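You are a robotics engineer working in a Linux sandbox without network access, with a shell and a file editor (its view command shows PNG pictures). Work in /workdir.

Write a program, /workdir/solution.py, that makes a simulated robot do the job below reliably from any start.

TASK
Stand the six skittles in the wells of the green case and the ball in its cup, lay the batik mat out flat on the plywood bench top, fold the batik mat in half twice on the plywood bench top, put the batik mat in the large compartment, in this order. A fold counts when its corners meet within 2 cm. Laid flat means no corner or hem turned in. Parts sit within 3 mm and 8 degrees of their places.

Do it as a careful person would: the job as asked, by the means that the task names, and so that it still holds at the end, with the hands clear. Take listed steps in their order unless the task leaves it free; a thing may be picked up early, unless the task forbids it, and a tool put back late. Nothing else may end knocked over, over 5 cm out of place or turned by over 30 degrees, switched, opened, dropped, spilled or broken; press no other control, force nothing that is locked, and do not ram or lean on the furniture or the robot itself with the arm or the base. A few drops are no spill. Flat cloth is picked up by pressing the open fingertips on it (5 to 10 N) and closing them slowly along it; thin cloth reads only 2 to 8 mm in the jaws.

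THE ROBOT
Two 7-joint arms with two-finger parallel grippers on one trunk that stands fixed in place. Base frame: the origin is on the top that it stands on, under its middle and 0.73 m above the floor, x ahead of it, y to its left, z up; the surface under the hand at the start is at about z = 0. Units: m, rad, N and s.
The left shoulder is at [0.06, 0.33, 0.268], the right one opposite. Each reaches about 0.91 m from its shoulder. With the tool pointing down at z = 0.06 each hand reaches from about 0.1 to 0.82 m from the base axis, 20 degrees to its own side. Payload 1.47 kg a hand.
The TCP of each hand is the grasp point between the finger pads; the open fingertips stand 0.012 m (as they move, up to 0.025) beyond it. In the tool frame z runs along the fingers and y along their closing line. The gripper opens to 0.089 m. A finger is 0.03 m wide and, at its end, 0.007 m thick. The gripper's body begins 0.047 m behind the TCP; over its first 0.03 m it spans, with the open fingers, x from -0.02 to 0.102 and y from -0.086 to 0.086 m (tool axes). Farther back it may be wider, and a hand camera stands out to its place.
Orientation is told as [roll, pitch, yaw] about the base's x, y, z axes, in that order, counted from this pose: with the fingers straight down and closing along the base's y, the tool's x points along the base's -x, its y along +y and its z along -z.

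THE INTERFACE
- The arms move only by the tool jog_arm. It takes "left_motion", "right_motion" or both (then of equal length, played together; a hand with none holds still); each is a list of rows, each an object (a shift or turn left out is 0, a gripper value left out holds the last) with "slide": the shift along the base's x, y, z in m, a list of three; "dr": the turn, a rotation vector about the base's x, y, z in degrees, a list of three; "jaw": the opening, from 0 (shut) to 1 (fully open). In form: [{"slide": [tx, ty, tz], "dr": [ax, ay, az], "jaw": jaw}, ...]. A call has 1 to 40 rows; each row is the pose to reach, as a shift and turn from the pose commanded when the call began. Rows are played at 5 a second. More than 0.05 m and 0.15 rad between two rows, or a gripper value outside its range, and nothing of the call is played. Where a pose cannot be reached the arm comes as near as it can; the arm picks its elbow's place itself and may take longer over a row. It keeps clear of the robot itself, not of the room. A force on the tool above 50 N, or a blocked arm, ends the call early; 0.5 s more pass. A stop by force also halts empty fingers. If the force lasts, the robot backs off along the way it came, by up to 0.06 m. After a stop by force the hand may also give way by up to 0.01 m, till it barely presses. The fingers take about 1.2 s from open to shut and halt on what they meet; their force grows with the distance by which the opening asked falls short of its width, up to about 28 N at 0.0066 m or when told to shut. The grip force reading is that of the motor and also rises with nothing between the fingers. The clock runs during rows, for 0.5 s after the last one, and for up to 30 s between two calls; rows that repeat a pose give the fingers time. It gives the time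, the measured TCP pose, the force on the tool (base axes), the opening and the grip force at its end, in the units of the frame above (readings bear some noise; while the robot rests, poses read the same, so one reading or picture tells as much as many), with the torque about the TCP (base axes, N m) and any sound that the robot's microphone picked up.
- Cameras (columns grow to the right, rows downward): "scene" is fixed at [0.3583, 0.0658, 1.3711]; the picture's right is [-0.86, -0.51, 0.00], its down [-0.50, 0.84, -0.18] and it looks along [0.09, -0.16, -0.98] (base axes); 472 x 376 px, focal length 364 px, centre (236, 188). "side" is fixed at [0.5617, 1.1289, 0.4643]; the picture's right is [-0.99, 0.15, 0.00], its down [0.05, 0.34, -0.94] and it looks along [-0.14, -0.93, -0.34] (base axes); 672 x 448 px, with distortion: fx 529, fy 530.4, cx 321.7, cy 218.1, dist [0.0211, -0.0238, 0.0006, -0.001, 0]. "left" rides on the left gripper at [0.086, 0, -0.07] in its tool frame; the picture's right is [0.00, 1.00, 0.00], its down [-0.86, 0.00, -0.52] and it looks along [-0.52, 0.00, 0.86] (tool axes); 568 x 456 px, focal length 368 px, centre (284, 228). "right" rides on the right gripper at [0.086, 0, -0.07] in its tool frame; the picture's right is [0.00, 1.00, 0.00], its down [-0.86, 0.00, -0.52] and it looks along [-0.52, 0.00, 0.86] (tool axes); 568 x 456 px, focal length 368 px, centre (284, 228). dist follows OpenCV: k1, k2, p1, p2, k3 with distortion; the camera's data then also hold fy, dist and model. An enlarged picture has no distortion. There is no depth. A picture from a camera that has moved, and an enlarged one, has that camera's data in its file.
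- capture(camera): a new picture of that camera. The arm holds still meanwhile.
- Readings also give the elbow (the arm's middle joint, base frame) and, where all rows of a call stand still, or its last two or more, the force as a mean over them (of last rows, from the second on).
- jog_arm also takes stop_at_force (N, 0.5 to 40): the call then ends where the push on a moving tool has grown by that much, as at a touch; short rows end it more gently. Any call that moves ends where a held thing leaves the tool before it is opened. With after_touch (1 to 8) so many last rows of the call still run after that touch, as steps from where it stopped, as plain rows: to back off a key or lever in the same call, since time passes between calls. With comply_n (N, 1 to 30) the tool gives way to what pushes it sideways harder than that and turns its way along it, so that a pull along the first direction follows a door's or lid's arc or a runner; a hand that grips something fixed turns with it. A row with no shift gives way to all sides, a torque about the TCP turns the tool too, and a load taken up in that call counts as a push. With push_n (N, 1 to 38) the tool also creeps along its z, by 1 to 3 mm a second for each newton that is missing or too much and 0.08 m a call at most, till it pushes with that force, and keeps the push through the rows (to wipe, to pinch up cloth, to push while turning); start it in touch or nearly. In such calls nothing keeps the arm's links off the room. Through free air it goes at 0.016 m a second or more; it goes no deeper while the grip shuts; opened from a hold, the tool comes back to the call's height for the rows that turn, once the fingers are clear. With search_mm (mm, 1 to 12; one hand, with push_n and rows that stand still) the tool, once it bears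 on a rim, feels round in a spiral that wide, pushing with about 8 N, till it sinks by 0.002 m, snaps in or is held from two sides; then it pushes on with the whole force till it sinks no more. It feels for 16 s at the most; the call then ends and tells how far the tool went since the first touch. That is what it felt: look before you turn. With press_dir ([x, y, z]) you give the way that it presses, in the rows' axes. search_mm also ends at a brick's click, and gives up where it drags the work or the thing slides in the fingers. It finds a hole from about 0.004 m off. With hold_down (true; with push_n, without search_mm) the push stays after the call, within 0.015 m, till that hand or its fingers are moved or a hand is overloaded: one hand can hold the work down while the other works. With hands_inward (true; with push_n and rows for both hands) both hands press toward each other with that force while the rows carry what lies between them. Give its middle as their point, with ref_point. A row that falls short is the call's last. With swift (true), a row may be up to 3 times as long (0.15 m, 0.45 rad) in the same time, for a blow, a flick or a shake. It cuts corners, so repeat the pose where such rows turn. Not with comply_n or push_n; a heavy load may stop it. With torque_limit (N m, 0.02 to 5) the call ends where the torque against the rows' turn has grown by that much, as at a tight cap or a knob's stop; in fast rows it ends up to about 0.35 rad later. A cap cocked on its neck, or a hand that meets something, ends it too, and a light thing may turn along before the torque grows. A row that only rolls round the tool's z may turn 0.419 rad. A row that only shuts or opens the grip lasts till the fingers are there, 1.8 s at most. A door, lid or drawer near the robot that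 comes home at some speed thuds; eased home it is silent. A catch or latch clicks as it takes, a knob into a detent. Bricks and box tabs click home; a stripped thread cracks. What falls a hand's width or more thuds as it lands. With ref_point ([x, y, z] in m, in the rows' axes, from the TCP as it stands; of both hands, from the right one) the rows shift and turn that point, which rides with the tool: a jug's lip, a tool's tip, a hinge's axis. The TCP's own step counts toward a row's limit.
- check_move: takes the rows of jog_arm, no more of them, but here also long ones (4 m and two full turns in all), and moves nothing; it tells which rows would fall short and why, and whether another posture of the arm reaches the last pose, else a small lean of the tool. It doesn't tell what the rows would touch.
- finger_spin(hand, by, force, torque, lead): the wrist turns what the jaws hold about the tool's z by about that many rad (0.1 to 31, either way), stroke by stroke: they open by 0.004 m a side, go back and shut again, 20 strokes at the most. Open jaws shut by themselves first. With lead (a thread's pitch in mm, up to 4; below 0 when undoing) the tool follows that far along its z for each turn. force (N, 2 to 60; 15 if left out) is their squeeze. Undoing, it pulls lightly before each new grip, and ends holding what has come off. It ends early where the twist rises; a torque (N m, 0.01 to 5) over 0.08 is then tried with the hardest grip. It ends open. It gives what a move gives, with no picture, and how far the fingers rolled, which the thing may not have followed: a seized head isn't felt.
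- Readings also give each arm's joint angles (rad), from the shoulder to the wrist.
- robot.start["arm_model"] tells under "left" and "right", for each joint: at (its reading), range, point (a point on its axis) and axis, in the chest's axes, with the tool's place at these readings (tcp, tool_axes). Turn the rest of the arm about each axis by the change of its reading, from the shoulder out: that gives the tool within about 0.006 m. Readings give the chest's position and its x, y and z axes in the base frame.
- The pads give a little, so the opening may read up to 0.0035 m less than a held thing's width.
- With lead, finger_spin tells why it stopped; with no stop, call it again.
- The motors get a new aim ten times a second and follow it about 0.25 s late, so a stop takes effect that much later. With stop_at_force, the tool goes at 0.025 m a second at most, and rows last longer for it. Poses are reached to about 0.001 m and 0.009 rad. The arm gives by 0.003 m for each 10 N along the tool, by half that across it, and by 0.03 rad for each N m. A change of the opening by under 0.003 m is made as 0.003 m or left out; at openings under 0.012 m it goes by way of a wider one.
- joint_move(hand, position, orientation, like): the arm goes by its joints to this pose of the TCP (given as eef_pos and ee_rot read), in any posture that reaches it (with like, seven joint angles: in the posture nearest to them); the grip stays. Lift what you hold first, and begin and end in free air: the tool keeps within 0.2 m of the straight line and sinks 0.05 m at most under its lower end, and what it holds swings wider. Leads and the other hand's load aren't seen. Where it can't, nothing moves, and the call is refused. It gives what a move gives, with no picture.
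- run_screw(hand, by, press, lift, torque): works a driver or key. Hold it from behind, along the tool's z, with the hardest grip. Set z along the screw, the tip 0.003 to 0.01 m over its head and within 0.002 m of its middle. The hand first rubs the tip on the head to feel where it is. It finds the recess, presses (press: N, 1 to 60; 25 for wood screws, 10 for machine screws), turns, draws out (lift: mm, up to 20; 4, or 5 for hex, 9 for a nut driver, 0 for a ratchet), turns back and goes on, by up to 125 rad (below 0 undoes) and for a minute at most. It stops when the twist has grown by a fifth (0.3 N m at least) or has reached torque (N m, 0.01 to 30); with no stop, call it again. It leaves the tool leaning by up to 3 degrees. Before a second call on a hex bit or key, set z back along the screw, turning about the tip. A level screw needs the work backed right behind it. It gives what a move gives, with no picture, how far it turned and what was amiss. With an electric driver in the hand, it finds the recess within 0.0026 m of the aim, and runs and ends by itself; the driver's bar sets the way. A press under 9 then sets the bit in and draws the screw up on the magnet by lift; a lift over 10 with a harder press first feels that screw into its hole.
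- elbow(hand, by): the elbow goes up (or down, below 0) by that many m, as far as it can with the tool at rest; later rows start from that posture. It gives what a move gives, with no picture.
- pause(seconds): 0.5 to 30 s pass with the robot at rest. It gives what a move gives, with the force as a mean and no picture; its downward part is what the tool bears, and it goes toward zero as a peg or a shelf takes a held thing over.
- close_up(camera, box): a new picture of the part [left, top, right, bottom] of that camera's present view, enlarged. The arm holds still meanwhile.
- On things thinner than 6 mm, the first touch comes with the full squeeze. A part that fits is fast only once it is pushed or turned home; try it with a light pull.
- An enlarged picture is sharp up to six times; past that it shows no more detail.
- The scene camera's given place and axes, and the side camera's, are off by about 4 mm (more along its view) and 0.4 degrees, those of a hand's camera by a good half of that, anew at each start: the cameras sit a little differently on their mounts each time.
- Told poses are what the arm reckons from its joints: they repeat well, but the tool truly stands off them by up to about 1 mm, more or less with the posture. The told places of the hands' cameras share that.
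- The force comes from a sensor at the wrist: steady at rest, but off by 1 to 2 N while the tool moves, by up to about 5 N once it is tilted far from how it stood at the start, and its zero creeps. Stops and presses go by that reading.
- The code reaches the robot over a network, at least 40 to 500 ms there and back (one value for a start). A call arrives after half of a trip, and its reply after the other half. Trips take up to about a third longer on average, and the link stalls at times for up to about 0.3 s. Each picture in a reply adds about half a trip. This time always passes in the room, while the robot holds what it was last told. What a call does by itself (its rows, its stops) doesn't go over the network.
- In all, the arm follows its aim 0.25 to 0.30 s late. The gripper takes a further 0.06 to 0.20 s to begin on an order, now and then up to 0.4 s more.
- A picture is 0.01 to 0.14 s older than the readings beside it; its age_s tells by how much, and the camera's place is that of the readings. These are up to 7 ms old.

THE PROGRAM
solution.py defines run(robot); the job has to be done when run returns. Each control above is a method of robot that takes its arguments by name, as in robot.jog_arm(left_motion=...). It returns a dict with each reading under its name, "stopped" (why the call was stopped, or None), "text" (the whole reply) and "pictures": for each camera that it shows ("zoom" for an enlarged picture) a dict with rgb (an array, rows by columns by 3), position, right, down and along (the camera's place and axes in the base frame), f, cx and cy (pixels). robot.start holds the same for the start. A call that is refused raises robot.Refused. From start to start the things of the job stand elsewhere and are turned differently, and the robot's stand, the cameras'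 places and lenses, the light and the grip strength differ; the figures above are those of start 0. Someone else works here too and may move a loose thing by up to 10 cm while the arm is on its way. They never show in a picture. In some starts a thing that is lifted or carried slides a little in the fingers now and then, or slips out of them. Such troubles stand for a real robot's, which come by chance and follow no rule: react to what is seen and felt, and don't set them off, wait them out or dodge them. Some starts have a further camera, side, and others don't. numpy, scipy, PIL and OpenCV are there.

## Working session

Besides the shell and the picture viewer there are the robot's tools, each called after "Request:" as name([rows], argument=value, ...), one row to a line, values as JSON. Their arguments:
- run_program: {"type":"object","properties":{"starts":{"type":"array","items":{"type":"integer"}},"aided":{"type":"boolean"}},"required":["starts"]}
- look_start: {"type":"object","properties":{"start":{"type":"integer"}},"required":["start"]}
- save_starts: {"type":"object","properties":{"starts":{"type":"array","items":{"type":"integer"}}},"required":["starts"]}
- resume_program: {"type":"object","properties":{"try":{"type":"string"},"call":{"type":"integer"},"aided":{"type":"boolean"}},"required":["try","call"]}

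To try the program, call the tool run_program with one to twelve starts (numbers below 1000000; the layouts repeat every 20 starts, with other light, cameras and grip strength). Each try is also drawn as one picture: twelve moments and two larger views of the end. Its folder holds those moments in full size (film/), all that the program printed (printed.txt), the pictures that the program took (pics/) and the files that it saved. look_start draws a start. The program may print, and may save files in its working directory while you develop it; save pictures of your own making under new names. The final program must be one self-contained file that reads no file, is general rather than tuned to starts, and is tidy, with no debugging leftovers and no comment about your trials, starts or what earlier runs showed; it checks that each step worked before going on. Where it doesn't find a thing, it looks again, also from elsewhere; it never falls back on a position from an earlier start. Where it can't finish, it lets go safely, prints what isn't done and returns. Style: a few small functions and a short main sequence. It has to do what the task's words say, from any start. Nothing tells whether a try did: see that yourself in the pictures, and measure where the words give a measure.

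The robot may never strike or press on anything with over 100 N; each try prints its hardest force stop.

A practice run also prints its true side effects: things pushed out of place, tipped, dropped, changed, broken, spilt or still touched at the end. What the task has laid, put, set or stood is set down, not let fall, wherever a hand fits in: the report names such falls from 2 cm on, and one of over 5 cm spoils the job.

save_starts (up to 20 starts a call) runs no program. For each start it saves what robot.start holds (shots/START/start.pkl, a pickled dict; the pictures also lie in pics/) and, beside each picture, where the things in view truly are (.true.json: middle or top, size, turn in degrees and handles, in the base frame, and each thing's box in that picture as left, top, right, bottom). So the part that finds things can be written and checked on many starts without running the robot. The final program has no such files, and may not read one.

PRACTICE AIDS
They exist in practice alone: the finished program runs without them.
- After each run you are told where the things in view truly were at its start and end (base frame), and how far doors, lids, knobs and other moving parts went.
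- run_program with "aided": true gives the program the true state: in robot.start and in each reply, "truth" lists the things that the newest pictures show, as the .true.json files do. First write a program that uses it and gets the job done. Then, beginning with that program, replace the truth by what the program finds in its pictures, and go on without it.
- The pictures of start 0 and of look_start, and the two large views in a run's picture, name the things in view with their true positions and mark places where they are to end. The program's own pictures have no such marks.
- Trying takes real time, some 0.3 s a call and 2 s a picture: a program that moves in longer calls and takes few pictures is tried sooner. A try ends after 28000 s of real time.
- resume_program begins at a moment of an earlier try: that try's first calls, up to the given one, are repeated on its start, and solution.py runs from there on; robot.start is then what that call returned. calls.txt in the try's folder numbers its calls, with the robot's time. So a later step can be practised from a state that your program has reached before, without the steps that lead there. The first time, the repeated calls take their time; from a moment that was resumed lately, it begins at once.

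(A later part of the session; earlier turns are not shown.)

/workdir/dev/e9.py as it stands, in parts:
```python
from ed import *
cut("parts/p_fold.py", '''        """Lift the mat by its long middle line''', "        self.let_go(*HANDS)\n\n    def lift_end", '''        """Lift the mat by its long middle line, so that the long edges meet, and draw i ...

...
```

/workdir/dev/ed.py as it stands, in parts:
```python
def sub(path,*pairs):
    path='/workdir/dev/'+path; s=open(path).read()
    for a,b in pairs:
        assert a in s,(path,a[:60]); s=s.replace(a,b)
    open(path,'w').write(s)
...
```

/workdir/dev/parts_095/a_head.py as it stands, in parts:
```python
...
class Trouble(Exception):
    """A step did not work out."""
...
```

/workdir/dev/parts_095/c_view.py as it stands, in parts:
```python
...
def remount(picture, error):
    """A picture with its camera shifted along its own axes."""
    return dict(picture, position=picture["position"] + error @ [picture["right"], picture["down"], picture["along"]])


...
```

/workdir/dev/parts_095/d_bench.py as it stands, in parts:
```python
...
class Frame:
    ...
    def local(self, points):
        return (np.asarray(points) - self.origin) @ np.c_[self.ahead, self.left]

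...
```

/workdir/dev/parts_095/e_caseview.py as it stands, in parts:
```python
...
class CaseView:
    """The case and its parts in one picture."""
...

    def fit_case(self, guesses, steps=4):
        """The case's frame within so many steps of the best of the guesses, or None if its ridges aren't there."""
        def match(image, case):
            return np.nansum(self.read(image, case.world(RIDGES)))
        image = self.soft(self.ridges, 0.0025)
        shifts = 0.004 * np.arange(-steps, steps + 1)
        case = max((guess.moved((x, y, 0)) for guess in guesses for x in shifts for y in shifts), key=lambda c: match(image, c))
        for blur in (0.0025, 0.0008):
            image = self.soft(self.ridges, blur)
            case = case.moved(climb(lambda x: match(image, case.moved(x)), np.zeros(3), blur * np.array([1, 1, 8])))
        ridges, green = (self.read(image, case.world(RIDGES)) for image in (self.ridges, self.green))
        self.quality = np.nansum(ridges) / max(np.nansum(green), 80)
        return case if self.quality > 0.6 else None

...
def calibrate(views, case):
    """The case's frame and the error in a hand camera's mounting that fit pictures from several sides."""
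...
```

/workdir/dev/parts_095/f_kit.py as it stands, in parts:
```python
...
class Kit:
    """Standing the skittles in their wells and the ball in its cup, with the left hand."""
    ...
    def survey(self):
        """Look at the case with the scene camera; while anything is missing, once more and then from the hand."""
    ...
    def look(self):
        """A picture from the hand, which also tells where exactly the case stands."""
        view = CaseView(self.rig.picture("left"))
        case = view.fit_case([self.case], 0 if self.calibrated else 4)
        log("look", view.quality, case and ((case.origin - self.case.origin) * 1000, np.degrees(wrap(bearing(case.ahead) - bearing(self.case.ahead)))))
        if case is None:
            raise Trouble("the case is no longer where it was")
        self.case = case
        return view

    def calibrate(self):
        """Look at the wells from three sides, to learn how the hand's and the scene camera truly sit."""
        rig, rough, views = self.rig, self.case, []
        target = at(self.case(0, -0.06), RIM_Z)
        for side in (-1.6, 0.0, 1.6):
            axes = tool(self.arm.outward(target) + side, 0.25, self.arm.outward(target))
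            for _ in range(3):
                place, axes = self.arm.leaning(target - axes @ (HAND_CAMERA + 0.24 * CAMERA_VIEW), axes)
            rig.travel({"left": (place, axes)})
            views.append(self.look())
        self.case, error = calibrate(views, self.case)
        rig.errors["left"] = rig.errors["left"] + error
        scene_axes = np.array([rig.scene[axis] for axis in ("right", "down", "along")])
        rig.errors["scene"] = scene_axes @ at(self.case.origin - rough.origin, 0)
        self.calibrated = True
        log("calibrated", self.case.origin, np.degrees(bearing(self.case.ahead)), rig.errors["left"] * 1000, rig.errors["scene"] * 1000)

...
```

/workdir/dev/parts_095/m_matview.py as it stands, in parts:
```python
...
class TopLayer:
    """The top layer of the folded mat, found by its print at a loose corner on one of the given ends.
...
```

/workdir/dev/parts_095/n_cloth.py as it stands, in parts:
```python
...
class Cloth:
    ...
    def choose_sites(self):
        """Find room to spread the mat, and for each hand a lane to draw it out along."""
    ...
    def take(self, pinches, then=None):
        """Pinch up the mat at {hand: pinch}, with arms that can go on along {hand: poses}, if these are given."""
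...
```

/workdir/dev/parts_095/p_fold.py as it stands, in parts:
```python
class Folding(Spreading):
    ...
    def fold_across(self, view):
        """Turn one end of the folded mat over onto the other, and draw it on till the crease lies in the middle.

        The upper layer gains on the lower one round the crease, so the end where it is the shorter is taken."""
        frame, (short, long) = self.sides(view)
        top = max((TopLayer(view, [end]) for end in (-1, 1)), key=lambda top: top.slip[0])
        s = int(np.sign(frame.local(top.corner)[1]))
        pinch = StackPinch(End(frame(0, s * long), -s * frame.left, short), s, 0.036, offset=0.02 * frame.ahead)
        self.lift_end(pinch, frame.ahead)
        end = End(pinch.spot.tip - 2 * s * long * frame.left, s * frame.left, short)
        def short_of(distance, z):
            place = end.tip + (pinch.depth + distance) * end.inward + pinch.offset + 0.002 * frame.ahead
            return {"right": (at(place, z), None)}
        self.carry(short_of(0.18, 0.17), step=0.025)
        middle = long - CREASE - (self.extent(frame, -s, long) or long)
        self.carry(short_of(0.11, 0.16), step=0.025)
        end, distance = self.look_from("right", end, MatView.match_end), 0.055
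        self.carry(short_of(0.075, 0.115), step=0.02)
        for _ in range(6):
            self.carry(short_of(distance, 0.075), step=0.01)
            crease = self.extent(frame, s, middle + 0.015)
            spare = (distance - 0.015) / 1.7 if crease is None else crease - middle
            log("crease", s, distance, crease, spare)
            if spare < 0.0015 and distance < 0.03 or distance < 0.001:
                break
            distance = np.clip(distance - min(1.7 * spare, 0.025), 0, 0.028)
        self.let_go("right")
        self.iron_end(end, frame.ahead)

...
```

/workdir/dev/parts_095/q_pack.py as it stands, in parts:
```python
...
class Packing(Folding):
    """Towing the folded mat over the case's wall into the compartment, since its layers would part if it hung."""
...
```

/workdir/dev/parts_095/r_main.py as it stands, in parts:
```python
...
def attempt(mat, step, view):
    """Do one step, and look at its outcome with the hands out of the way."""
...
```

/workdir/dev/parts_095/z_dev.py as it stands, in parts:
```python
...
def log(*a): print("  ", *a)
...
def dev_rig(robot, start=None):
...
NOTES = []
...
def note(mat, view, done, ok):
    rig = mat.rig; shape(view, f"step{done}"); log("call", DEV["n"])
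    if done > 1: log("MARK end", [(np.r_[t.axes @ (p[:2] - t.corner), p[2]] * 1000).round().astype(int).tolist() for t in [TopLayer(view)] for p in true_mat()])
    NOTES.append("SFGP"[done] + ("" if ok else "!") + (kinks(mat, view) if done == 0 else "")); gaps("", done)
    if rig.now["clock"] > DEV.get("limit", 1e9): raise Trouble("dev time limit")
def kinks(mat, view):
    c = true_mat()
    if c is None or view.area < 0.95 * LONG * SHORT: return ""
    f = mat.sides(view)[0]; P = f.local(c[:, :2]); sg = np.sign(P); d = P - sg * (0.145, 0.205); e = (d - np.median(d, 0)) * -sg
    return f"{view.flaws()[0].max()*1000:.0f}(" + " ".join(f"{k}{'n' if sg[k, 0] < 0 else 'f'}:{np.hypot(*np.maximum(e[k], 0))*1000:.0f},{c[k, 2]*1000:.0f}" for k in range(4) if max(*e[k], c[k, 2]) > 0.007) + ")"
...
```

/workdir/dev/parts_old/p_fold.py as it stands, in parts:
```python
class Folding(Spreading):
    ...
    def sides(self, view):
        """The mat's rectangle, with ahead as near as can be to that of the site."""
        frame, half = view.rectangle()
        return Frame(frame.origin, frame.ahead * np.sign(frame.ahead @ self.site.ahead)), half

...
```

View /workdir/dev/m1.png

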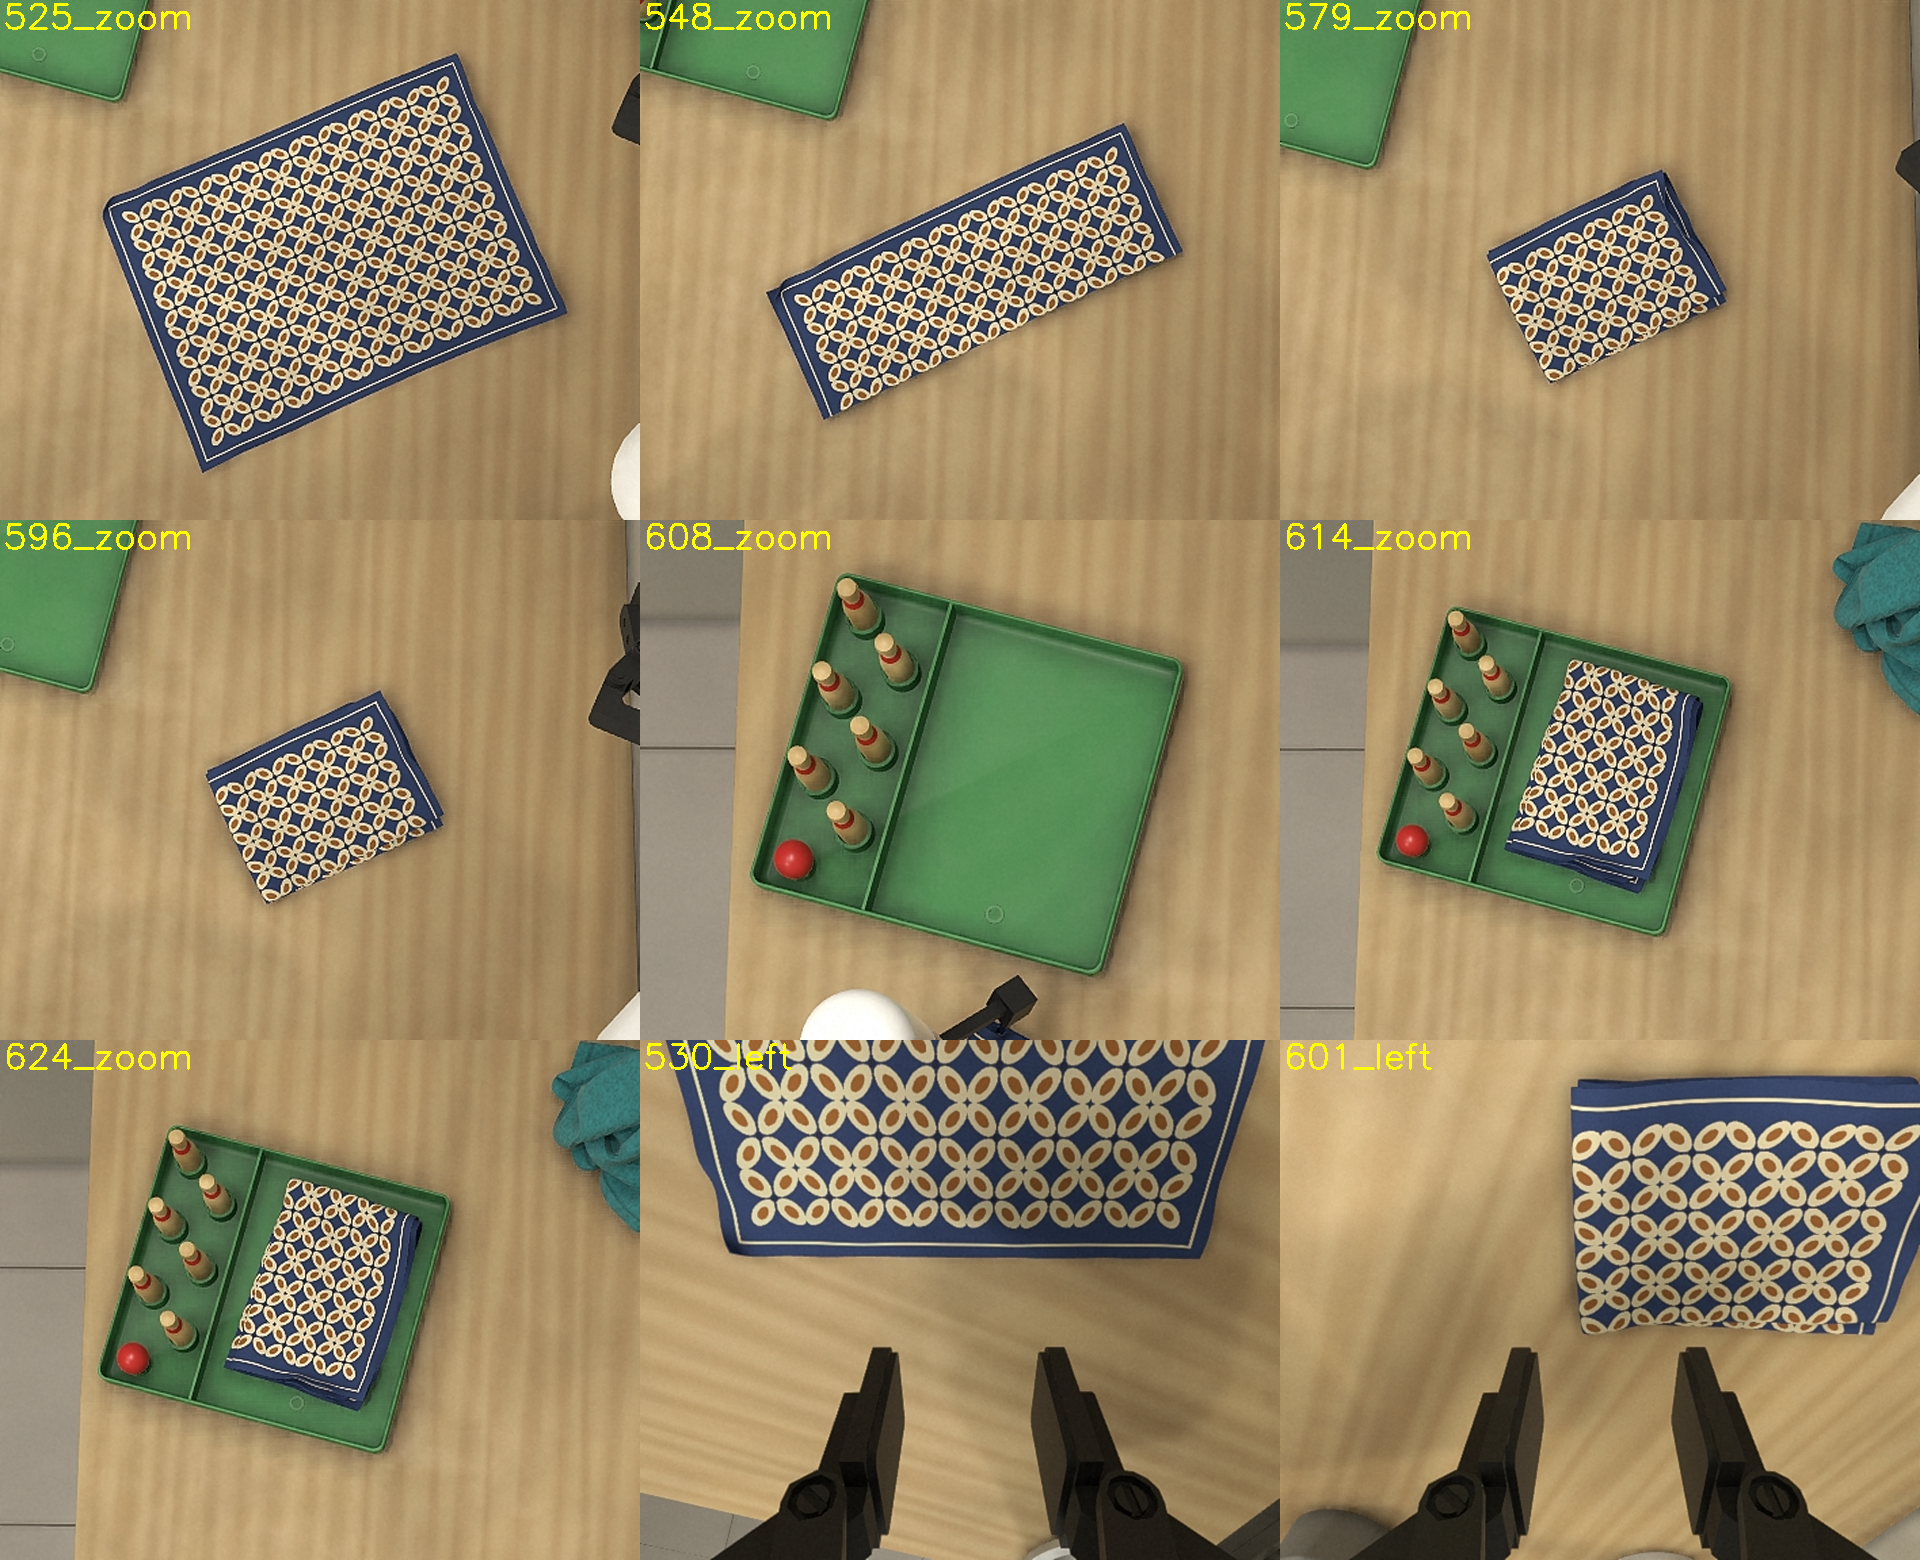

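```bash
cd /workdir; cat dev/parts/o_spread.py; sed -n 1,262p dev/parts/n_cloth.py
```

```text
class Spreading(Cloth):
    """Laying the mat out flat."""

    def sides(self, view):
        """The mat's rectangle, with its long sides running left as nearly like those of the site as can be."""
        frame, half = view.rectangle()
        return Frame(frame.origin, frame.ahead * np.sign(frame.ahead @ self.site.ahead)), half

    def trail(self, hand):
        """Let the mat hang from one hand and draw it out along the bench."""
        arm, lane, s = self.rig.arms[hand], self.lanes[hand], SIDE[hand]
        def pose(place, z, lean=0.0):
            return {hand: (at(place, z), tool(arm.outward(place), lean, arm.outward(place)))}
        self.rig.rise([hand], 0.16)
        self.held[hand] = Pinch(self.held[hand].spot, s)
        self.carry(pose(lane.origin, 0.36, 0.2), pose(lane(0, -s * 0.2), 0.51, 0.8), pose(lane(0, s * 0.05), 0.27),
                   {hand: (at(lane(0, s * 0.24), 0.1), self.held[hand].axes(-s * lane.left))})

    def put_down(self, span):
        """Lay the mat down from both hands, its lower end pointing away from the robot."""
        self.rig.rise(HANDS, 0.12)
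        self.lay(self.site, span, 0.235, -1, -0.12, 0.05)

    def set_down(self):
        """After a mishap: draw out on the bench what the hands still hold, and take them away."""
        rig = self.rig
        for hand in [hand for hand in self.held if not self.holds(hand)]:
            del self.held[hand]
            rig.jaws({hand: 0.05})
            rig.park(hand)
        if any(rig.place(hand)[2] > UNROLL_Z + 0.02 for hand in self.held):
            with contextlib.suppress(Trouble):
                if len(self.held) == 2:
                    self.put_down(np.clip(self.span() - 0.02, self.least_span(self.held), 0.35))
                else:
                    self.trail(*self.held)
        if self.held:
            self.let_go(*self.held)

    def clear(self):
        """Let go of the mat safely and park the hands."""
        for _ in range(3):
            with contextlib.suppress(Trouble):
                self.set_down()
                return self.rig.park(*HANDS)
        raise Trouble("the hands are held up")

    def first_pinch(self, view):
        """The hand and the pinch to begin with: a free corner, else a hem far from the middle, else a tuft."""
        order = np.argsort(-np.linalg.norm(view.outline - view.middle, axis=1))
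        for spot in [c for c in view.corners if c.clean] + [view.spot(tip) for tip in view.outline[order[::20]]]:
            for hand in sorted(HANDS, key=lambda hand: self.rig.arms[hand].radius(spot.tip)):
                if self.reaches(hand, spot):
                    return hand, self.easier(hand, Pinch(spot, 1))
        cells = view.places(np.argwhere(view.mask)[::25, ::-1])
        walls = np.linalg.norm(cells[:, None] - self.kit.case.world(WALLS)[::4, :2], axis=2).min(1)
        room = np.minimum(walls, view.read(ndimage.distance_transform_edt(view.mask), cells) * view.cell)
        return "left", self.easier("left", TuftPinch(Spot(cells[room.argmax()], self.kit.case.ahead), 1, 0.0))

    def tail(self, holder):
        """The spot of a trailed mat that is to be taken next, and how far it lies from the holding hand."""
        view, hand = self.look(self.lanes[holder].origin), self.rig.place(holder)[:2]
        reach = np.linalg.norm(view.outline - hand, axis=1)
        corners = [c for c in view.corners if c.score > 0.8 and gap(c.tip, hand) > reach.max() - (0.1 if c.clean else 0.03)]
        spot = max(corners, key=lambda c: gap(c.tip, hand) + 0.1 * c.clean, default=view.spot(view.outline[reach.argmax()]))
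        log("tail", spot.tip, spot.score, spot.alone, gap(spot.tip, hand))
        return spot, gap(spot.tip, hand)

    def hang_out(self, view):
        """Let the mat hang from one end after the other, so that its layers part, and lay it down along a diagonal."""
        holder, pinch = self.first_pinch(view)
        self.take({holder: pinch})
        if (abs(self.kit.case.local(view.outline)) < HALF_CASE).all(1).any():
            self.rig.rise([holder], 0.42)
        for _ in range(5):
            self.trail(holder)
            tail, length = self.tail(holder)
            if length < 0.35:
                self.let_go(holder)
                self.rig.park(holder)
            holder = OTHER[holder]
            self.take({holder: Pinch(tail, SIDE[holder])})
            if len(self.held) == 2:
                self.put_down(self.stretch(self.site) - 0.02)
                break
        self.let_go(*self.held)

    def hem_choices(self, hand, spots, frame, way):
        """The pinches at a hand's spot that its wrist can carry along, the easiest first."""
        arm, spot, facing = self.rig.arms[hand], spots[hand], (-way, 0) if way else (0, -SIDE[hand])
        other = np.linspace(self.rig.arms[OTHER[hand]].shoulder[:2], spots[OTHER[hand]].tip, 8)
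        if not self.reaches(hand, spot) or min(distance_to_path(point, arm.shoulder[:2], spot.tip) for point in other) < 0.15:
            return []
        chord = abreast(spots["left"].tip, spots["right"].tip)
        stations = [(spot.tip, spot.inward), (spot.tip, chord(*facing) - chord.origin),
                    *((frame(0.22 * way * end, SIDE[hand] * 0.13), frame(*facing) - frame.origin) for end in (0, -1, 1))]
        strains = sorted((abs(np.unwrap([arm.twist(place, bearing(inward) + camera * RIGHT_ANGLE)
                                         for place, inward in stations])).max(), camera) for camera in (1, -1))
        pinches = [HemPinch(spot, camera, 0.03, facing) for strain, camera in strains if strain < 2.75]
        return [pinch for pinch in pinches if hand_clearance(pinch.pose(TOUCH_Z), 0.04, self.kit.tops()) > 0.012]

    def hem_pinches(self, spots, frame, way):
        """Pinches at {hand: spot} for carrying the mat ahead (1), back (-1) or apart (0) in a frame; None if the arms can't."""
        for pair in itertools.product(*(self.hem_choices(hand, spots, frame, way) for hand in HANDS)):
            pinches = dict(zip(HANDS, pair))
            cameras = [[pinch.place() + out * pinch.camera * left_of(pinch.spot.inward) for out in (0, 0.05, 0.1)] for pinch in pair]
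            if (min(itertools.starmap(gap, itertools.product(*cameras))) > 0.07
                    and gap(pair[0].place(), pair[1].place()) > self.least_span(pinches)):
                return pinches

    def take_hems(self, pinches):
        self.take(pinches, {hand: [pinch.pose(z) for z in (0.1, 0.02, 0.1, 0.17)] for hand, pinch in pinches.items()})

    def pull_apart(self, pairs):
        """Draw a heap out along the bench by two opposite hems; tells whether it had such."""
        site = self.site
        choices = (self.hem_pinches(dict(zip(HANDS, pair)), site, 0) for pair in pairs.opposite()
                   if unit(pair[0].tip - pair[1].tip) @ unit(site.left + site.ahead / 2) > 0.1)
        pinches = next(filter(None, choices), None)
        if pinches:
            self.take_hems(pinches)
            self.bring(Frame(site(0, 0.19 - self.span() / 2), site.ahead), self.span(), 0.05)
            self.rig.move({"right": (at(site(0, -0.26), 0.05), None)}, stop_at_force=3)
            log("span", self.span()); tick(f"p{self.span():.2f}")
            self.let_go(*HANDS)
        return bool(pinches)

    def lay_by_edge(self, pairs):
        """Lift the mat by the best edge that shows, and draw it onto the site; tells whether there was one.

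        A nearly flat mat is flipped, so that a corner that is tucked under comes to the top, where it can be ironed."""
        for pair, way in itertools.product(pairs.in_line(), (1, -1)):
            spots = dict(zip(HANDS, pair[::-way]))
            long = gap(pair[0].tip, pair[1].tip) > 0.24
            frame, drop, widest = (self.site, 0.275, 0.4) if long else (Frame(self.site.origin, -self.site.left), 0.395, 0.26)
            pinches = self.hem_pinches(spots, frame, way)
            if pinches:
                self.take_hems(pinches)
                span = self.stretch(frame, drop + 0.025, widest)
                tick(f"{'L' if long else 's'}{way}:{gap(pair[0].tip, pair[1].tip):.2f}>{span:.2f}")
                way *= -1 if self.shares[-1] > NEARLY_FLAT else 1
                self.lay(frame, max(span - 0.01, self.least_span(pinches)), drop, way, way * (drop - 0.025) / 2)
                self.let_go(*HANDS)
                return True
        return False

    def iron_corners(self, view):
        """Turn down the corners of the spread mat, as far as the hands have room."""
        frame, (short, long) = self.sides(view)
        for (hand, s), way in itertools.product(SIDE.items(), (1, -1)):
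            corner = Spot(frame(way * short, s * long), -way * frame.ahead - s * frame.left)
            pinch = self.easier(hand, Ironing(corner, 1, 0.07))
            if self.reaches(hand, corner) and hand_clearance(pinch.closing(FULL_OPENING), FULL_OPENING, self.kit.tops()) > 0.012:
                self.iron(hand, pinch)
        self.ironed = True

    def flips(self):
        return sum(share > NEARLY_FLAT for share in self.shares)

    def is_spread(self, view):
        """Whether the mat lies flat. A kinked corner passes more easily the longer it has defied being laid anew."""
        return self.ironed and view.lies_flat(min(1 + 0.25 * self.flips(), 2))

    def flatten(self, view):
        """Open the mat out further: by its hems as long as that gains ground, else by hanging it. At last, iron it."""
        self.choose_sites()
        if not self.ironed and view.lies_flat(5 if self.flips() else 1.6):
            tick("I")
            return self.iron_corners(view)
        share = float(view.area) / (LONG * SHORT)
        folded, self.ironed = self.ironed and share < 0.7, False
        self.shares.append(share)
        gaining = not folded and max(self.shares[-2:]) > min(max(self.shares[:-2], default=0) + 0.03, 0.85)
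        moves = [self.pull_apart] * (share < 0.28) + [self.lay_by_edge] + [self.pull_apart] * (share < 0.42)
        pairs = HemPairs(view, self.last_hold)
        if not (gaining and any(move(pairs) for move in moves)):
            self.shares = []
            tick("H")
            self.hang_out(view)


# ---------------------------------------------------------------- handling the mat

TOUCH_Z = 0.026                       # height of the TCP when the shut fingertips are on the bench
CREASE = 0.0055                       # what each half of the twice folded mat loses to the round of its crease
UNROLL_Z = 0.06                       # a hem that is let go this high unrolls and falls flat


class Pinch:
    """A small loop of cloth at a corner. One finger comes down outside it, the other so deep inside.

    camera is the side of the closing line that the hand's camera is on, 1 for left and -1 for right.
    facing is the way into the cloth, as ahead and left of the site, when both hands carry the mat."""

    find, thickness = staticmethod(MatView.match), (0.0014, 0.022)

    def __init__(self, spot, camera, depth=0.034, facing=None, offset=0.0):
        self.spot, self.camera, self.depth, self.facing, self.offset = spot, camera, depth, facing, offset

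    def width(self):
        return self.depth + 0.009

    def place(self):
        return self.spot.tip + (self.depth - self.width() / 2) * self.spot.inward + self.offset

    def axes(self, inward):
        return tool(bearing(inward) + self.camera * RIGHT_ANGLE)

    def pose(self, z):
        """The hand's pose with the fingers open."""
        return at(self.place(), z), self.axes(self.spot.inward)

    def closing(self, width):
        """The hand's pose on the bench when the fingers have closed to this width."""
        return self.pose(TOUCH_Z)


class HemPinch(Pinch):
    """A pinch across a hem, away from the corners: unlike these, it takes no lasting kink."""

    find = staticmethod(MatView.match_hem)


class StackPinch(Pinch):
    """A pinch across an end of the folded mat. The inner finger stays put on the layers, which are so high,
    and the tool leans so that the outer finger runs on the bench and gathers them all."""

    find, thickness, height = staticmethod(MatView.match_end), (0.0027, 0.0093), 0.002

    def closing(self, width):
        width, inward = max(width, 0.008), self.spot.inward
        lean = np.clip(self.height / (width + 0.007), -0.06, 0.06)
        place = self.spot.tip + (self.depth - width / 2 - FINGERTIP * lean) * inward + self.offset
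        return at(place, TOUCH_Z), tool(bearing(inward) + self.camera * RIGHT_ANGLE, lean, bearing(inward))


class CreasePinch(StackPinch):
    """That pinch across the crease of the twice folded mat."""

    thickness, height = (0.0027, 0.022), 0.004


class Ironing(StackPinch):
    """The reverse of that pinch: the inner finger pins the layers while the outer one opens out just over them."""

    height = -0.002


class Sweep(Ironing):
    """The same with the outer finger bearing on the layers too."""

    height = 0.0


class RidgePinch(Pinch):
    """A pinch with both fingers on the cloth, which raises a ridge that runs in from the middle of an end."""

    find = staticmethod(MatView.match_middle)

    def width(self):
        return 0.04

    def place(self):
        return self.spot.tip + self.depth * self.spot.inward + self.offset

    def axes(self, inward):
        return tool(bearing(self.camera * inward))


class TuftPinch(RidgePinch):
    """A pinch anywhere on the cloth."""

    find = staticmethod(lambda view, spot: spot)


class Cloth:
    """Taking, carrying and letting go of the mat."""

    def __init__(self, rig, kit):
        self.rig, self.kit, self.held = rig, kit, {}
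        self.bench = self.site = self.lanes = None
        self.shares, self.last_hold, self.ironed = [], [], False

    def choose_sites(self):
        """Find room to spread the mat, and for each hand a lane to draw it out along."""
        bench = self.bench = Bench(self.rig, self.rig.picture("scene"))
        a, b = SHORT / 2 + 0.015, LONG / 2
        cover = [(i * a, j * b) for i in np.linspace(-1, 1, 5) for j in np.linspace(-1, 1, 11) if 1 in (abs(i), abs(j))]
        grips = {hand: [(i * a, s * (b - 0.015)) for i in (-1, 1)] for hand, s in SIDE.items()}
        self.site, self.lanes = bench.site(cover, grips, [25, *range(0, 65, 5)]), {}
        for hand, s in SIDE.items():
            cover = [(i * w, s * (0.24 - t)) for t, w in ((0, 0.03), (0.15, 0.07), (0.3, 0.1), (0.48, 0.06)) for i in (-1, 1)]
            grips = {hand: [(0, s * 0.24), (0, -s * 0.2)], OTHER[hand]: [(0, -s * 0.17)]}
            self.lanes[hand] = bench.site(cover, grips, [5, *range(-20, 31, 5)])

    def look_near(self, around):
        """The mat in an enlarged scene picture, aimed anew and widened till all of it shows; None if it isn't there."""
        for radius in (0.27, 0.28, 0.33):
            view = MatView(self.rig.close_up(around, radius), around)
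            show(view)
            if view.outline is None:
                return None
            if view.whole:
                break
            around = np.array(cv2.minEnclosingCircle(np.float32(view.outline * 1000))[0]) / 1000
        return view

    def look(self, around=None):
        """Find the mat with the scene camera, or else with a free hand's."""
        if around is None:
            around = spot_mat(self.rig.picture("scene"))
        places = [place for place in (around, self.site.origin, self.kit.case.origin) if place is not None]
        views = itertools.chain(map(self.look_near, places), (MatView(self.rig.overview(p), p) for p in places if not self.held))
        for view in views:
            if view and view.outline is not None:
                return view
        raise Trouble("the mat is not to be seen")

    def look_from(self, hand, spot, find):
        """A spot of the mat as the hand's own camera finds it."""
        seen = find(MatView(self.rig.picture(hand), spot.tip, 0.19), spot)
        if seen is None:
            raise Trouble("the mat is no longer where it was")
        log("take", hand, spot.tip, "->", seen.tip, round(np.degrees(bearing(seen.inward))), round(seen.score, 2), seen.alone)
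        return seen

    def reaches(self, hand, spot):
        return (0.24 < self.rig.arms[hand].radius(spot.tip) < 0.7 and spot.tip[1] > WALL_Y + 0.09
                and self.bench.room_at(spot.tip - 0.012 * spot.inward) > 0.02)

    def twist(self, hand, pinch):
        place, axes = pinch.pose(0)
        return abs(self.rig.arms[hand].twist(place, bearing(axes[:, 0])))

    def easier(self, hand, pinch, bias=0.0):
        """The pinch with the camera on the side that twists the wrist less, by more than the bias."""
        if self.twist(hand, pinch) > RIGHT_ANGLE + bias:
            pinch.camera *= -1
        return pinch

    def squeeze(self, pinches):
        """Press the open fingers on the bench and close them along it; tells which hands didn't get a proper hold."""
        rig, widths = self.rig, {hand: pinch.width() for hand, pinch in pinches.items()}
        rig.go({hand: pinch.pose(0.058) for hand, pinch in pinches.items()}, step=0.03, width=max(widths.values()))
        down = {hand: pinch.closing(pinch.width()) for hand, pinch in pinches.items()}
        rig.move({hand: (place + 0.004 * UP, axes) for hand, (place, axes) in down.items()}, stop_at_force=10)
        rig.jaws(widths, rest=4, push_n=7)
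        if any(rig.place(hand)[2] > TOUCH_Z + 0.017 for hand in pinches):
            raise Trouble("the fingers came down on something")
        for _ in range(5):
            if rig.jaws(dict.fromkeys(pinches, 0.0), int(1 + max(map(rig.opening, pinches)) / 0.005), 2,
                        {hand: pinch.closing for hand, pinch in pinches.items()}, push_n=7):
                break
        rig.move({hand: (at(rig.place(hand), 0.047), pinch.axes(pinch.spot.inward)) for hand, pinch in pinches.items()})
        return [hand for hand, pinch in pinches.items() if not self.holds(hand, *pinch.thickness)]

    def holds(self, hand, thinnest=0.0007, thickest=0.022):
        return thinnest < self.rig.opening(hand) < thickest

    def take(self, pinches, then=None):
        """Pinch up the mat at {hand: pinch}, with arms that can go on along {hand: poses}, if these are given."""
        rig, self.last_hold = self.rig, [pinch.spot.tip for pinch in pinches.values()]
        if then is None:
            then = {hand: [self.easier(hand, pinch, 0.9).pose(z) for z in (0.1, 0.02, 0.1, 0.17)] for hand, pinch in pinches.items()}
        rig.travel({hand: pinch.pose(0.17) for hand, pinch in pinches.items()}, then, 0.04)
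        for _ in range(5):
            for hand, pinch in pinches.items():
                pinch.spot = self.look_from(hand, pinch.spot, pinch.find)
            self.held.update(pinches)
            pinches = {hand: pinches[hand] for hand in self.squeeze(pinches)}
            if not pinches:
                return
            self.let_go(*pinches, height=0.17)
            for pinch in pinches.values():
                pinch.depth += 0.003
        raise Trouble("the mat could not be pinched")

    def carry(self, *waypoints, **options):
        self.rig.go(*waypoints, **options)
        if not all(map(self.holds, self.held)):
            raise Trouble("the mat slipped out of the fingers")

    def let_go(self, *hands, height=SAFE_Z, width=FULL_OPENING):
        """Open the fingers close over the bench and lift them out."""
        rig = self.rig
        self.last_hold = [rig.place(hand)[:2] for hand in hands]
        if any(rig.place(hand)[2] > UNROLL_Z + 0.02 for hand in hands) and self.bench.room_at(self.last_hold).min() > 0.02:
            rig.move({hand: (at(rig.place(hand), UNROLL_Z), None) for hand in hands}, stop_at_force=10)
        rig.jaws({hand: min(self.held.pop(hand).width(), width) for hand in hands}, rows=3)
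        rig.rise(hands, height)

    def iron(self, hand, pinch):
        """Turn down a hem that stands up or lies rolled back."""
        rig, pinch = self.rig, self.easier(hand, pinch)
        place, axes = pinch.closing(0.012)
        rig.travel({hand: (at(place, 0.06), axes)}, {hand: [pinch.closing(width) for width in (0.012, FULL_OPENING)]}, 0.012)
        rig.move({hand: (place + 0.004 * UP, axes)}, stop_at_force=10)
        rig.jaws({hand: 0.012}, rest=4, push_n=7)
        rig.jaws({hand: FULL_OPENING}, 20, 2, {hand: pinch.closing}, push_n=7)
        rig.move({hand: (at(rig.place(hand), 0.06), None)})

    def span(self):
        return gap(self.rig.place("left"), self.rig.place("right"))

    def least_span(self, pinches):
        """How near to each other the hands may carry the mat, for the room that their cameras take."""
        inward = sum(pinch.facing is not None and pinch.camera * pinch.facing[0] * SIDE[hand] < 0 for hand, pinch in pinches.items())
        return 0.14 + 0.05 * inward

    def both(self, frame, ahead, span, z):
        """Both hands abreast in a frame, so far apart."""
        poses = {}
        for hand, s in SIDE.items():
            pinch = self.held[hand]
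            inward = frame(*(pinch.facing or (0, -s))) - frame.origin
            poses[hand] = self.rig.arms[hand].leaning(at(frame(ahead, s * span / 2), z), pinch.axes(inward))
        return poses

    def bring(self, frame, span, z):
        """Carry the mat to the middle of a frame with both hands, turning it on the way."""
        now, low, wide = abreast(*map(self.rig.place, HANDS)), self.rig.place("left")[2], self.span()
        change = np.r_[frame.origin - now.origin, wrap(bearing(frame.ahead) - bearing(now.ahead))]
        self.carry(*(self.both(now.moved(t * change), 0, wide + t * (span - wide), low + t * (z - low))
                     for t in np.linspace(0, 1, 2 + int(abs(change[2]) / 0.4))[1:]))

    def stretch(self, frame, z=0.3, widest=0.48):
        """Lift the mat over a frame with both hands and draw them apart till it is taut; gives their distance."""
        self.rig.rise(HANDS, 0.12)
        self.bring(frame, np.clip(self.span() - 0.02, self.least_span(self.held), 0.4), z)
        self.rig.move(self.both(frame, 0, widest, z), stop_at_force=3)
        log("span", self.span())
        true_mat()
        return self.span()

    def lay(self, frame, span, drop, way, end, low=UNROLL_Z):
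        """Draw the mat that hangs so far down between both hands onto the bench, moving ahead (1) or back (-1) in a frame."""
        def short_of(distance, z):
            return self.both(frame, end - way * distance, span, z)
        self.carry(short_of(drop + 0.04, drop + 0.05))
        self.carry(short_of(drop + 0.04, drop + 0.033), short_of(drop - 0.025, drop + 0.005),
                   short_of(0.015, low + 0.01), short_of(0, low), step=0.025)
```

```bash
cd /workdir/dev; python3 - <<'E'
from ed import *
sub('parts/e_caseview.py',
 ('def fit_case(self, guesses, steps=4):','def fit_case(self, guesses, steps=4, least=0.6):'),
 ('''        """The case's frame within so many steps of the best of the guesses, or None if its ridges aren't there."""''',
  '''        """The case's frame within so many steps of the best of the guesses; None if too little of its ridges is there."""'''),
 ('return case if self.quality > 0.6 else None','return case if self.quality > least else None'))
sub('parts/f_kit.py',
 ('''        """A picture from the hand, which also tells where exactly the case stands."""''',
  '''        """A picture from the hand, which also tells where exactly the case stands. Till calibrated, a loose fit will do."""'''),
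 ('case = view.fit_case([self.case], 0 if self.calibrated else 4)',
  'case = view.fit_case([self.case], 0) if self.calibrated else view.fit_case([self.case], 5, 0.3)'),
 ('''        self.case, error = calibrate(views, self.case)
''','''        self.case, error = calibrate(views, self.case)
        if not all(CaseView(remount(view.picture, error)).fit_case([self.case], 0) for view in views):
            raise Trouble("the hand's pictures of the case don't agree")
'''))
sub('parts/n_cloth.py',
 ('self.shares, self.last_hold, self.ironed = [], [], False','self.shares, self.last_hold, self.ironed, self.kinks = [], [], False, {}'))
sub('parts/p_fold.py',
 ('''        frame, (short, long) = self.sides(view)
        self.take({hand: RidgePinch''','''        frame, (short, long) = self.sides(view)
        self.kinks = {s: np.linalg.norm(view.outline - frame(short, s * long), axis=1).min() for s in (1, -1)}
        self.take({hand: RidgePinch'''),
 ('''        The upper layer gains on the lower one round the crease, so the end where it is the shorter is taken."""
        frame, (short, long) = self.sides(view)
        top = max((TopLayer(view, [end]) for end in (-1, 1)), key=lambda top: top.slip[0])
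        s = int(np.sign(frame.local(top.corner)[1]))
''','''        The upper layer gains on the lower one round the crease, so the end where it is the shorter is taken;
        but not one whose upper corner is kinked, since that would be rolled in between the layers."""
        frame, (short, long) = self.sides(view)
        slips = {int(np.sign(frame.local(top.corner)[1])): top.slip[0] for top in (TopLayer(view, [end]) for end in (-1, 1))}
        s = max(slips, key=lambda s: slips[s] - 3 * max(self.kinks[s] - 0.005, 0))
        log("ends", slips, self.kinks, s)
'''))
E
ls -t main_*.py | head -8; cat mk.sh; cat parts/z_dev.py | head -95; grep -n "def remount" -A10 parts/*.py; sed -n 1,5p ../runs/095_start227/calls.txt; head -c 1500 $(ls -t main_*.py | head -1)
```

```text
main_x34.py
main_x33.py
main_x32.py
main_all.py
main_x28.py
main_s2.py
main_x27.py
main_x26.py
#!/bin/bash
# mk.sh main.py : solution = parts + dev hooks + given main
cd /workdir; cat dev/parts/[a-y]_*.py dev/parts/z_dev.py "$1" > solution.py; python3 -c "import ast;ast.parse(open('solution.py').read())"; date

# ================================================================ DEV
import pickle, os
np.set_printoptions(precision=3, suppress=True, linewidth=170)
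DEV = {"n": 0, "truth": None, "rig": None}
def log(*a): print("  ", *a)
_order = Rig.order
def _dev_order(self, name, **k):
    DEV["n"] += 1
    r = _order(self, name, **k)
    if r.get("truth"): DEV["truth"] = r["truth"]
    if "left_eef_pos" in r:
        hs = [h for h in HANDS if h + "_motion" in k or k.get("hand") == h]
        extra = [l for l in r["text"].split("\n") if not l.startswith(("left_", "right_", "chest", "clock", "left joints", "right joints", "truth", "hardest", "stops so"))]
        print(f"#{DEV['n']} t{r['clock']} {name[:5]}", *[f"{h[0].upper()} {np.round(r[h+'_eef_pos'],3)} r{np.degrees(r[h+'_ee_rot']).round().astype(int)} F{r[h+'_ft_force']} o{r[h+'_opening']*1000:.1f} c{self.arms[h].clearance(self.joints(h)):.2f} s{self.arms[h].swivel(self.joints(h)):.1f}" for h in hs], *extra)
    elif r.get("pictures"): print(f"#{DEV['n']} pic {k}")
    return r
Rig.order = _dev_order
def dev_rig(robot, start=None):
    if "arm_model" not in robot.start or "chest position" not in robot.start:
        base = pickle.load(open(f"/workdir/shots/{start or int(os.getcwd().split('start')[-1]) % 20}/start.pkl", "rb"))
        robot.start.setdefault("arm_model", base["arm_model"]); robot.start.setdefault("chest position", base["chest position"])
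    for c in ("scene", *HANDS):
        if c not in robot.start.setdefault("pictures", {}): robot.start["pictures"][c] = robot.capture(camera=c)["pictures"][c]
    if "left_eef_pos" not in robot.start: robot.start.update({k: v for k, v in robot.pause(seconds=0.5).items() if k != "pictures"})
    DEV["truth"] = robot.start.get("truth"); DEV["start"] = int(os.getcwd().split("start")[-1]) if "start" in os.getcwd() else 0
    return Rig(robot)
_init = Rig.__init__
def _dev_init(self, robot): _init(self, robot); DEV['rig'] = self
Rig.__init__ = _dev_init
def true_mat(tag=""):
    for t in DEV["truth"] or []:
        if "mat" in t["name"]:
            print("   MAT", tag, t["own_corners"], "open", t["lies_open"], "top", t["top_z"], {k: v for k, v in t.items() if k not in ("name", "own_corners", "lies_open", "top_z", "corners", "centre", "box")}); return np.array(t["own_corners"])
def show(view, tag=""):
    log(tag, "area %.4f" % getattr(view, "area", 0), "whole", getattr(view, "whole", None), [(c.tip.round(3).tolist(), round(np.degrees(bearing(c.inward))), round(c.score, 2), bool(c.alone)) for c in view.corners]); true_mat()
def zoom(rig, cam, p, r):
    c = rig.scene if cam == "scene" else DEV.setdefault("side", None) or rig.order("capture", camera="side")["pictures"]["side"]
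    if cam == "side": DEV["side"] = c
    (u, v), w = project(c, np.array(p, float)), c["f"] * r / ((np.array(p) - c["position"]) @ c["along"])
    H, W = c["rgb"].shape[:2]
    return rig.order("close_up", camera=cam, box=[int(max(0, u - w * W / H)), int(max(0, v - w)), int(min(W, u + w * W / H)), int(min(H, v + w))])["pictures"]["zoom"]
job = run
NOTES = []
def main(robot):
    import traceback, sys
    with open("log.txt", "w", buffering=1) as f:
        out, sys.stdout = sys.stdout, f
        try: note = work(robot)
        except Exception as e: traceback.print_exc(file=f); note = ' '.join(NOTES) + ' ' + repr(e)
        sys.stdout = out
    print(note)
run = main
def true_compartment():
    import json
    t = [t for t in json.load(open(f"/workdir/shots/{DEV['start'] % 20}/pics/000_scene.true.json"))["things"] if "compartment" in t["name"]][0]
    return Frame(t["top"][:2], heading(np.radians(t["yaw"])))
def shape(view, tag):
    f, half = view.rectangle(); c = true_mat(tag); fl = view.flaws()
    log(tag, "sides", (2000 * half).round().astype(int), "area %.3f" % (view.area / LONG / SHORT), "flaws", (fl[0].ravel() * 1000).round().astype(int), round(fl[1] * 1000),
        "true", None if c is None else [(np.r_[f.local(p[:2]), p[2]] * 1000).round().astype(int).tolist() for p in c], "gaps", None if c is None else (1000 * np.sort([gap(a, b) for a in c for b in c])[4::2]).round().astype(int))
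def true_parts(kit, near=None):
    T = DEV["truth"] or []
    for t in T:
        if "case" in t["name"] and near is None: print("   CASE", t["centre"], t["yaw"])
        if ("skittle" in t["name"] or "ball" in t["name"]) and (gap(t["centre"][:2], near[:2]) < 0.02 if near is not None else t["tilt"] > 1 and "ball" not in t["name"]):
            print("   TRUE", t["name"], t["centre"], "tilt", t["tilt"], t["foot_top_z"], near)
def gaps(tag, done):
    c = true_mat()
    if c is not None and done:
        g = lambda c: (1000 * np.sort([gap(a, b) for a in c for b in c])[4::2]).round().astype(int)[[0, 1, 5, 5][done]]
        NOTES[-1] += f"{tag}{g(c)}/{g(c[:, :2])}"
def mark(tag, top):
    NOTES.append(f"[{tag}{top.hidden}:{top.slip[0]*1000:.0f},{top.slip[1]*1000:.0f}"); gaps("=", 2); NOTES[-1] += "]"
    c = true_mat()
    if c is not None: log("MARK", tag, top.hidden, (1000 * top.slip).round(), [(np.r_[top.axes @ (p[:2] - top.corner), p[2]] * 1000).round().astype(int).tolist() for p in c])
def note(mat, view, done, ok):
    rig = mat.rig; shape(view, f"step{done}"); log("call", DEV["n"])
    if done > 1: log("MARK end", [(np.r_[t.axes @ (p[:2] - t.corner), p[2]] * 1000).round().astype(int).tolist() for t in [TopLayer(view)] for p in true_mat()])
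    NOTES.append("SFGP"[done] + ("" if ok else "!") + (kinks(mat, view) if done == 0 else "")); gaps("", done)
    if rig.now["clock"] > DEV.get("limit", 1e9): raise Trouble("dev time limit")
def kinks(mat, view):
    c = true_mat()
    if c is None or view.area < 0.95 * LONG * SHORT: return ""
    f = mat.sides(view)[0]; P = f.local(c[:, :2]); sg = np.sign(P); d = P - sg * (0.145, 0.205); e = (d - np.median(d, 0)) * -sg
    return f"{view.flaws()[0].max()*1000:.0f}(" + " ".join(f"{k}{'n' if sg[k, 0] < 0 else 'f'}:{np.hypot(*np.maximum(e[k], 0))*1000:.0f},{c[k, 2]*1000:.0f}" for k in range(4) if max(*e[k], c[k, 2]) > 0.007) + ")"
def full(robot):
    dev_rig(robot); job(robot)
    return " ".join(NOTES) + " | " + " ".join(l.strip()[:70] for l in open("log.txt") if l.startswith(("Trying", "Looking", "Not done", "Done")))[:400]
def tick(tag):
    NOTES.append(tag)
    if DEV["rig"] and DEV["rig"].now["clock"] > DEV.get("limit", 1e9): raise KeyError("dev time limit")
parts/c_view.py:22:def remount(picture, error):
parts/c_view.py-23-    """A picture with its camera shifted along its own axes."""
parts/c_view.py-24-    return dict(picture, position=picture["position"] + error @ [picture["right"], picture["down"], picture["along"]])
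parts/c_view.py-25-
parts/c_view.py-26-
parts/c_view.py-27-def sideways_error(picture):
parts/c_view.py-28-    """How far a hand's camera sits to the side of its told place, from the mirror line of the fingers."""
parts/c_view.py-29-    light = picture["rgb"].max(-1).astype(np.float32)
parts/c_view.py-30-    dark = np.clip(2 - light[int(0.68 * len(light)):] / (0.3 * np.median(light)), 0, 1)
parts/c_view.py-31-    edges = np.gradient(cv2.GaussianBlur(dark, (0, 0), 1), axis=1)
parts/c_view.py-32-    shift = min(range(-50, 51), key=lambda s: (edges * np.roll(edges[:, ::-1], s, 1)).sum())
1 3.3 s joint_move
2 6.7 s joint_move
3 7.2 s capture
4 7.7 s close_up
5 10.9 s joint_move
def work(robot):
    rig = dev_rig(robot); kit = Kit(rig); kit.survey(); a = (kit.case, len(kit.skittles), kit.ball); out = []
    for p in (rig.overview(a[0].origin), rig.overview()):
        ok = kit.find(p); out.append((ok, (1000 * (kit.case.origin - a[0].origin)).round(), round(np.degrees(wrap(bearing(kit.case.ahead) - bearing(a[0].ahead))), 1), len(kit.skittles), kit.ball is not None))
    mat = Packing(rig, kit); mat.choose_sites(); v = mat.look()
    mat.look_near = lambda around: None
    w = mat.look(); out.append((v.area, w.area, w.middle - v.middle, w.whole))
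    w = MatView(rig.overview(mat.site.origin), mat.site.origin); out.append(w.outline is not None and w.middle - v.middle)
    return out
```

```bash
cd /workdir; cat > dev/main_x35.py <<'E'
def work(robot):
    rig = dev_rig(robot); kit = Kit(rig); kit.survey(); kit.calibrate(); kit.survey()
    mat = Packing(rig, kit); mat.choose_sites(); view = mat.look(); note(mat, view, 0, True)
    for done, step in enumerate((mat.fold_lengthwise, mat.fold_across, mat.put_away), 1):
        view = attempt(mat, step, view); note(mat, view, done, True)
    return " ".join(NOTES) + " | " + " ".join(l.strip()[:170] for l in open("log.txt") if l.strip().startswith(("ends", "Looking", "calibrated")))
E
dev/mk.sh dev/main_x35.py
```

```text
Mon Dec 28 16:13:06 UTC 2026
```

Request:
resume_program(try="095_start227", call=499, aided=true)

```text
start 227: the program ran to its end; ended at 1257 s after 116 calls; force stops 0; side effects: none; picture: runs/096_start227/film.png
truly, at the start (base frame, m): green game case middle [0.729, 0.181, 0.012], turned 166.0 degrees; red ball middle [0.615, 0.159, 0.02], turned 166.0 degrees; wooden skittle middle [0.815, 0.154, 0.041], turned 166.0 degrees; wooden skittle middle [0.748, 0.166, 0.041], turned 166.0 degrees; wooden skittle middle [0.683, 0.188, 0.041], turned 166.0 degrees; wooden skittle middle [0.788, 0.068, 0.041], turned 166.0 degrees; wooden skittle middle [0.723, 0.09, 0.041], turned 166.0 degrees; wooden skittle middle [0.656, 0.102, 0.041], turned 166.0 degrees; batik mat middle [0.335, 0.125, 0.023], its own corners [[0.357, 0.07, 0.001], [0.234, 0.123, 0.002], [0.301, 0.097, 0.042], [0.459, 0.107, 0.003]], 22% lying open; plywood bench top top [0.546, -0.058, 0.0], turned -180.0 degrees; large compartment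 top [0.717, 0.134, 0.004], turned 166.0 degrees
truly, at the end (base frame, m): green game case middle [0.729, 0.181, 0.012], turned 166.0 degrees; red ball middle [0.655, 0.322, 0.024], turned 164.0 degrees; wooden skittle middle [0.862, 0.273, 0.041], turned 164.0 degrees; wooden skittle middle [0.817, 0.241, 0.041], turned 166.0 degrees; wooden skittle middle [0.75, 0.259, 0.041], turned 166.0 degrees; wooden skittle middle [0.682, 0.275, 0.041], turned 166.0 degrees; wooden skittle middle [0.725, 0.308, 0.041], turned 166.0 degrees; wooden skittle middle [0.794, 0.291, 0.041], turned 166.0 degrees; batik mat middle [0.652, 0.109, 0.013], its own corners [[0.835, 0.136, 0.005], [0.469, 0.007, 0.002], [0.461, 0.074, 0.009], [0.816, 0.118, 0.05]], 45% lying open; plywood bench top top [0.546, -0.058, 0.0], turned -180.0 degrees; large compartment top [0.717, 0.134, 0.004], turned 166.0 degrees
S F68/66 G415/415 [a5:-336,14=388/388] P388/388 | calibrated [0.729 0.179] 165.62496448751313 [-2.268  0.553 -3.039] [-5.234 -0.835  0.088] ends {-1: np.float64(0.002709635184489481), 1: np.float64(0.003744947715831321)} {1: np.float64(0.004553478601521664), -1: np.float64(0.0025478661335275677)} 1 Looking again, since the mat could not be pinched.
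```

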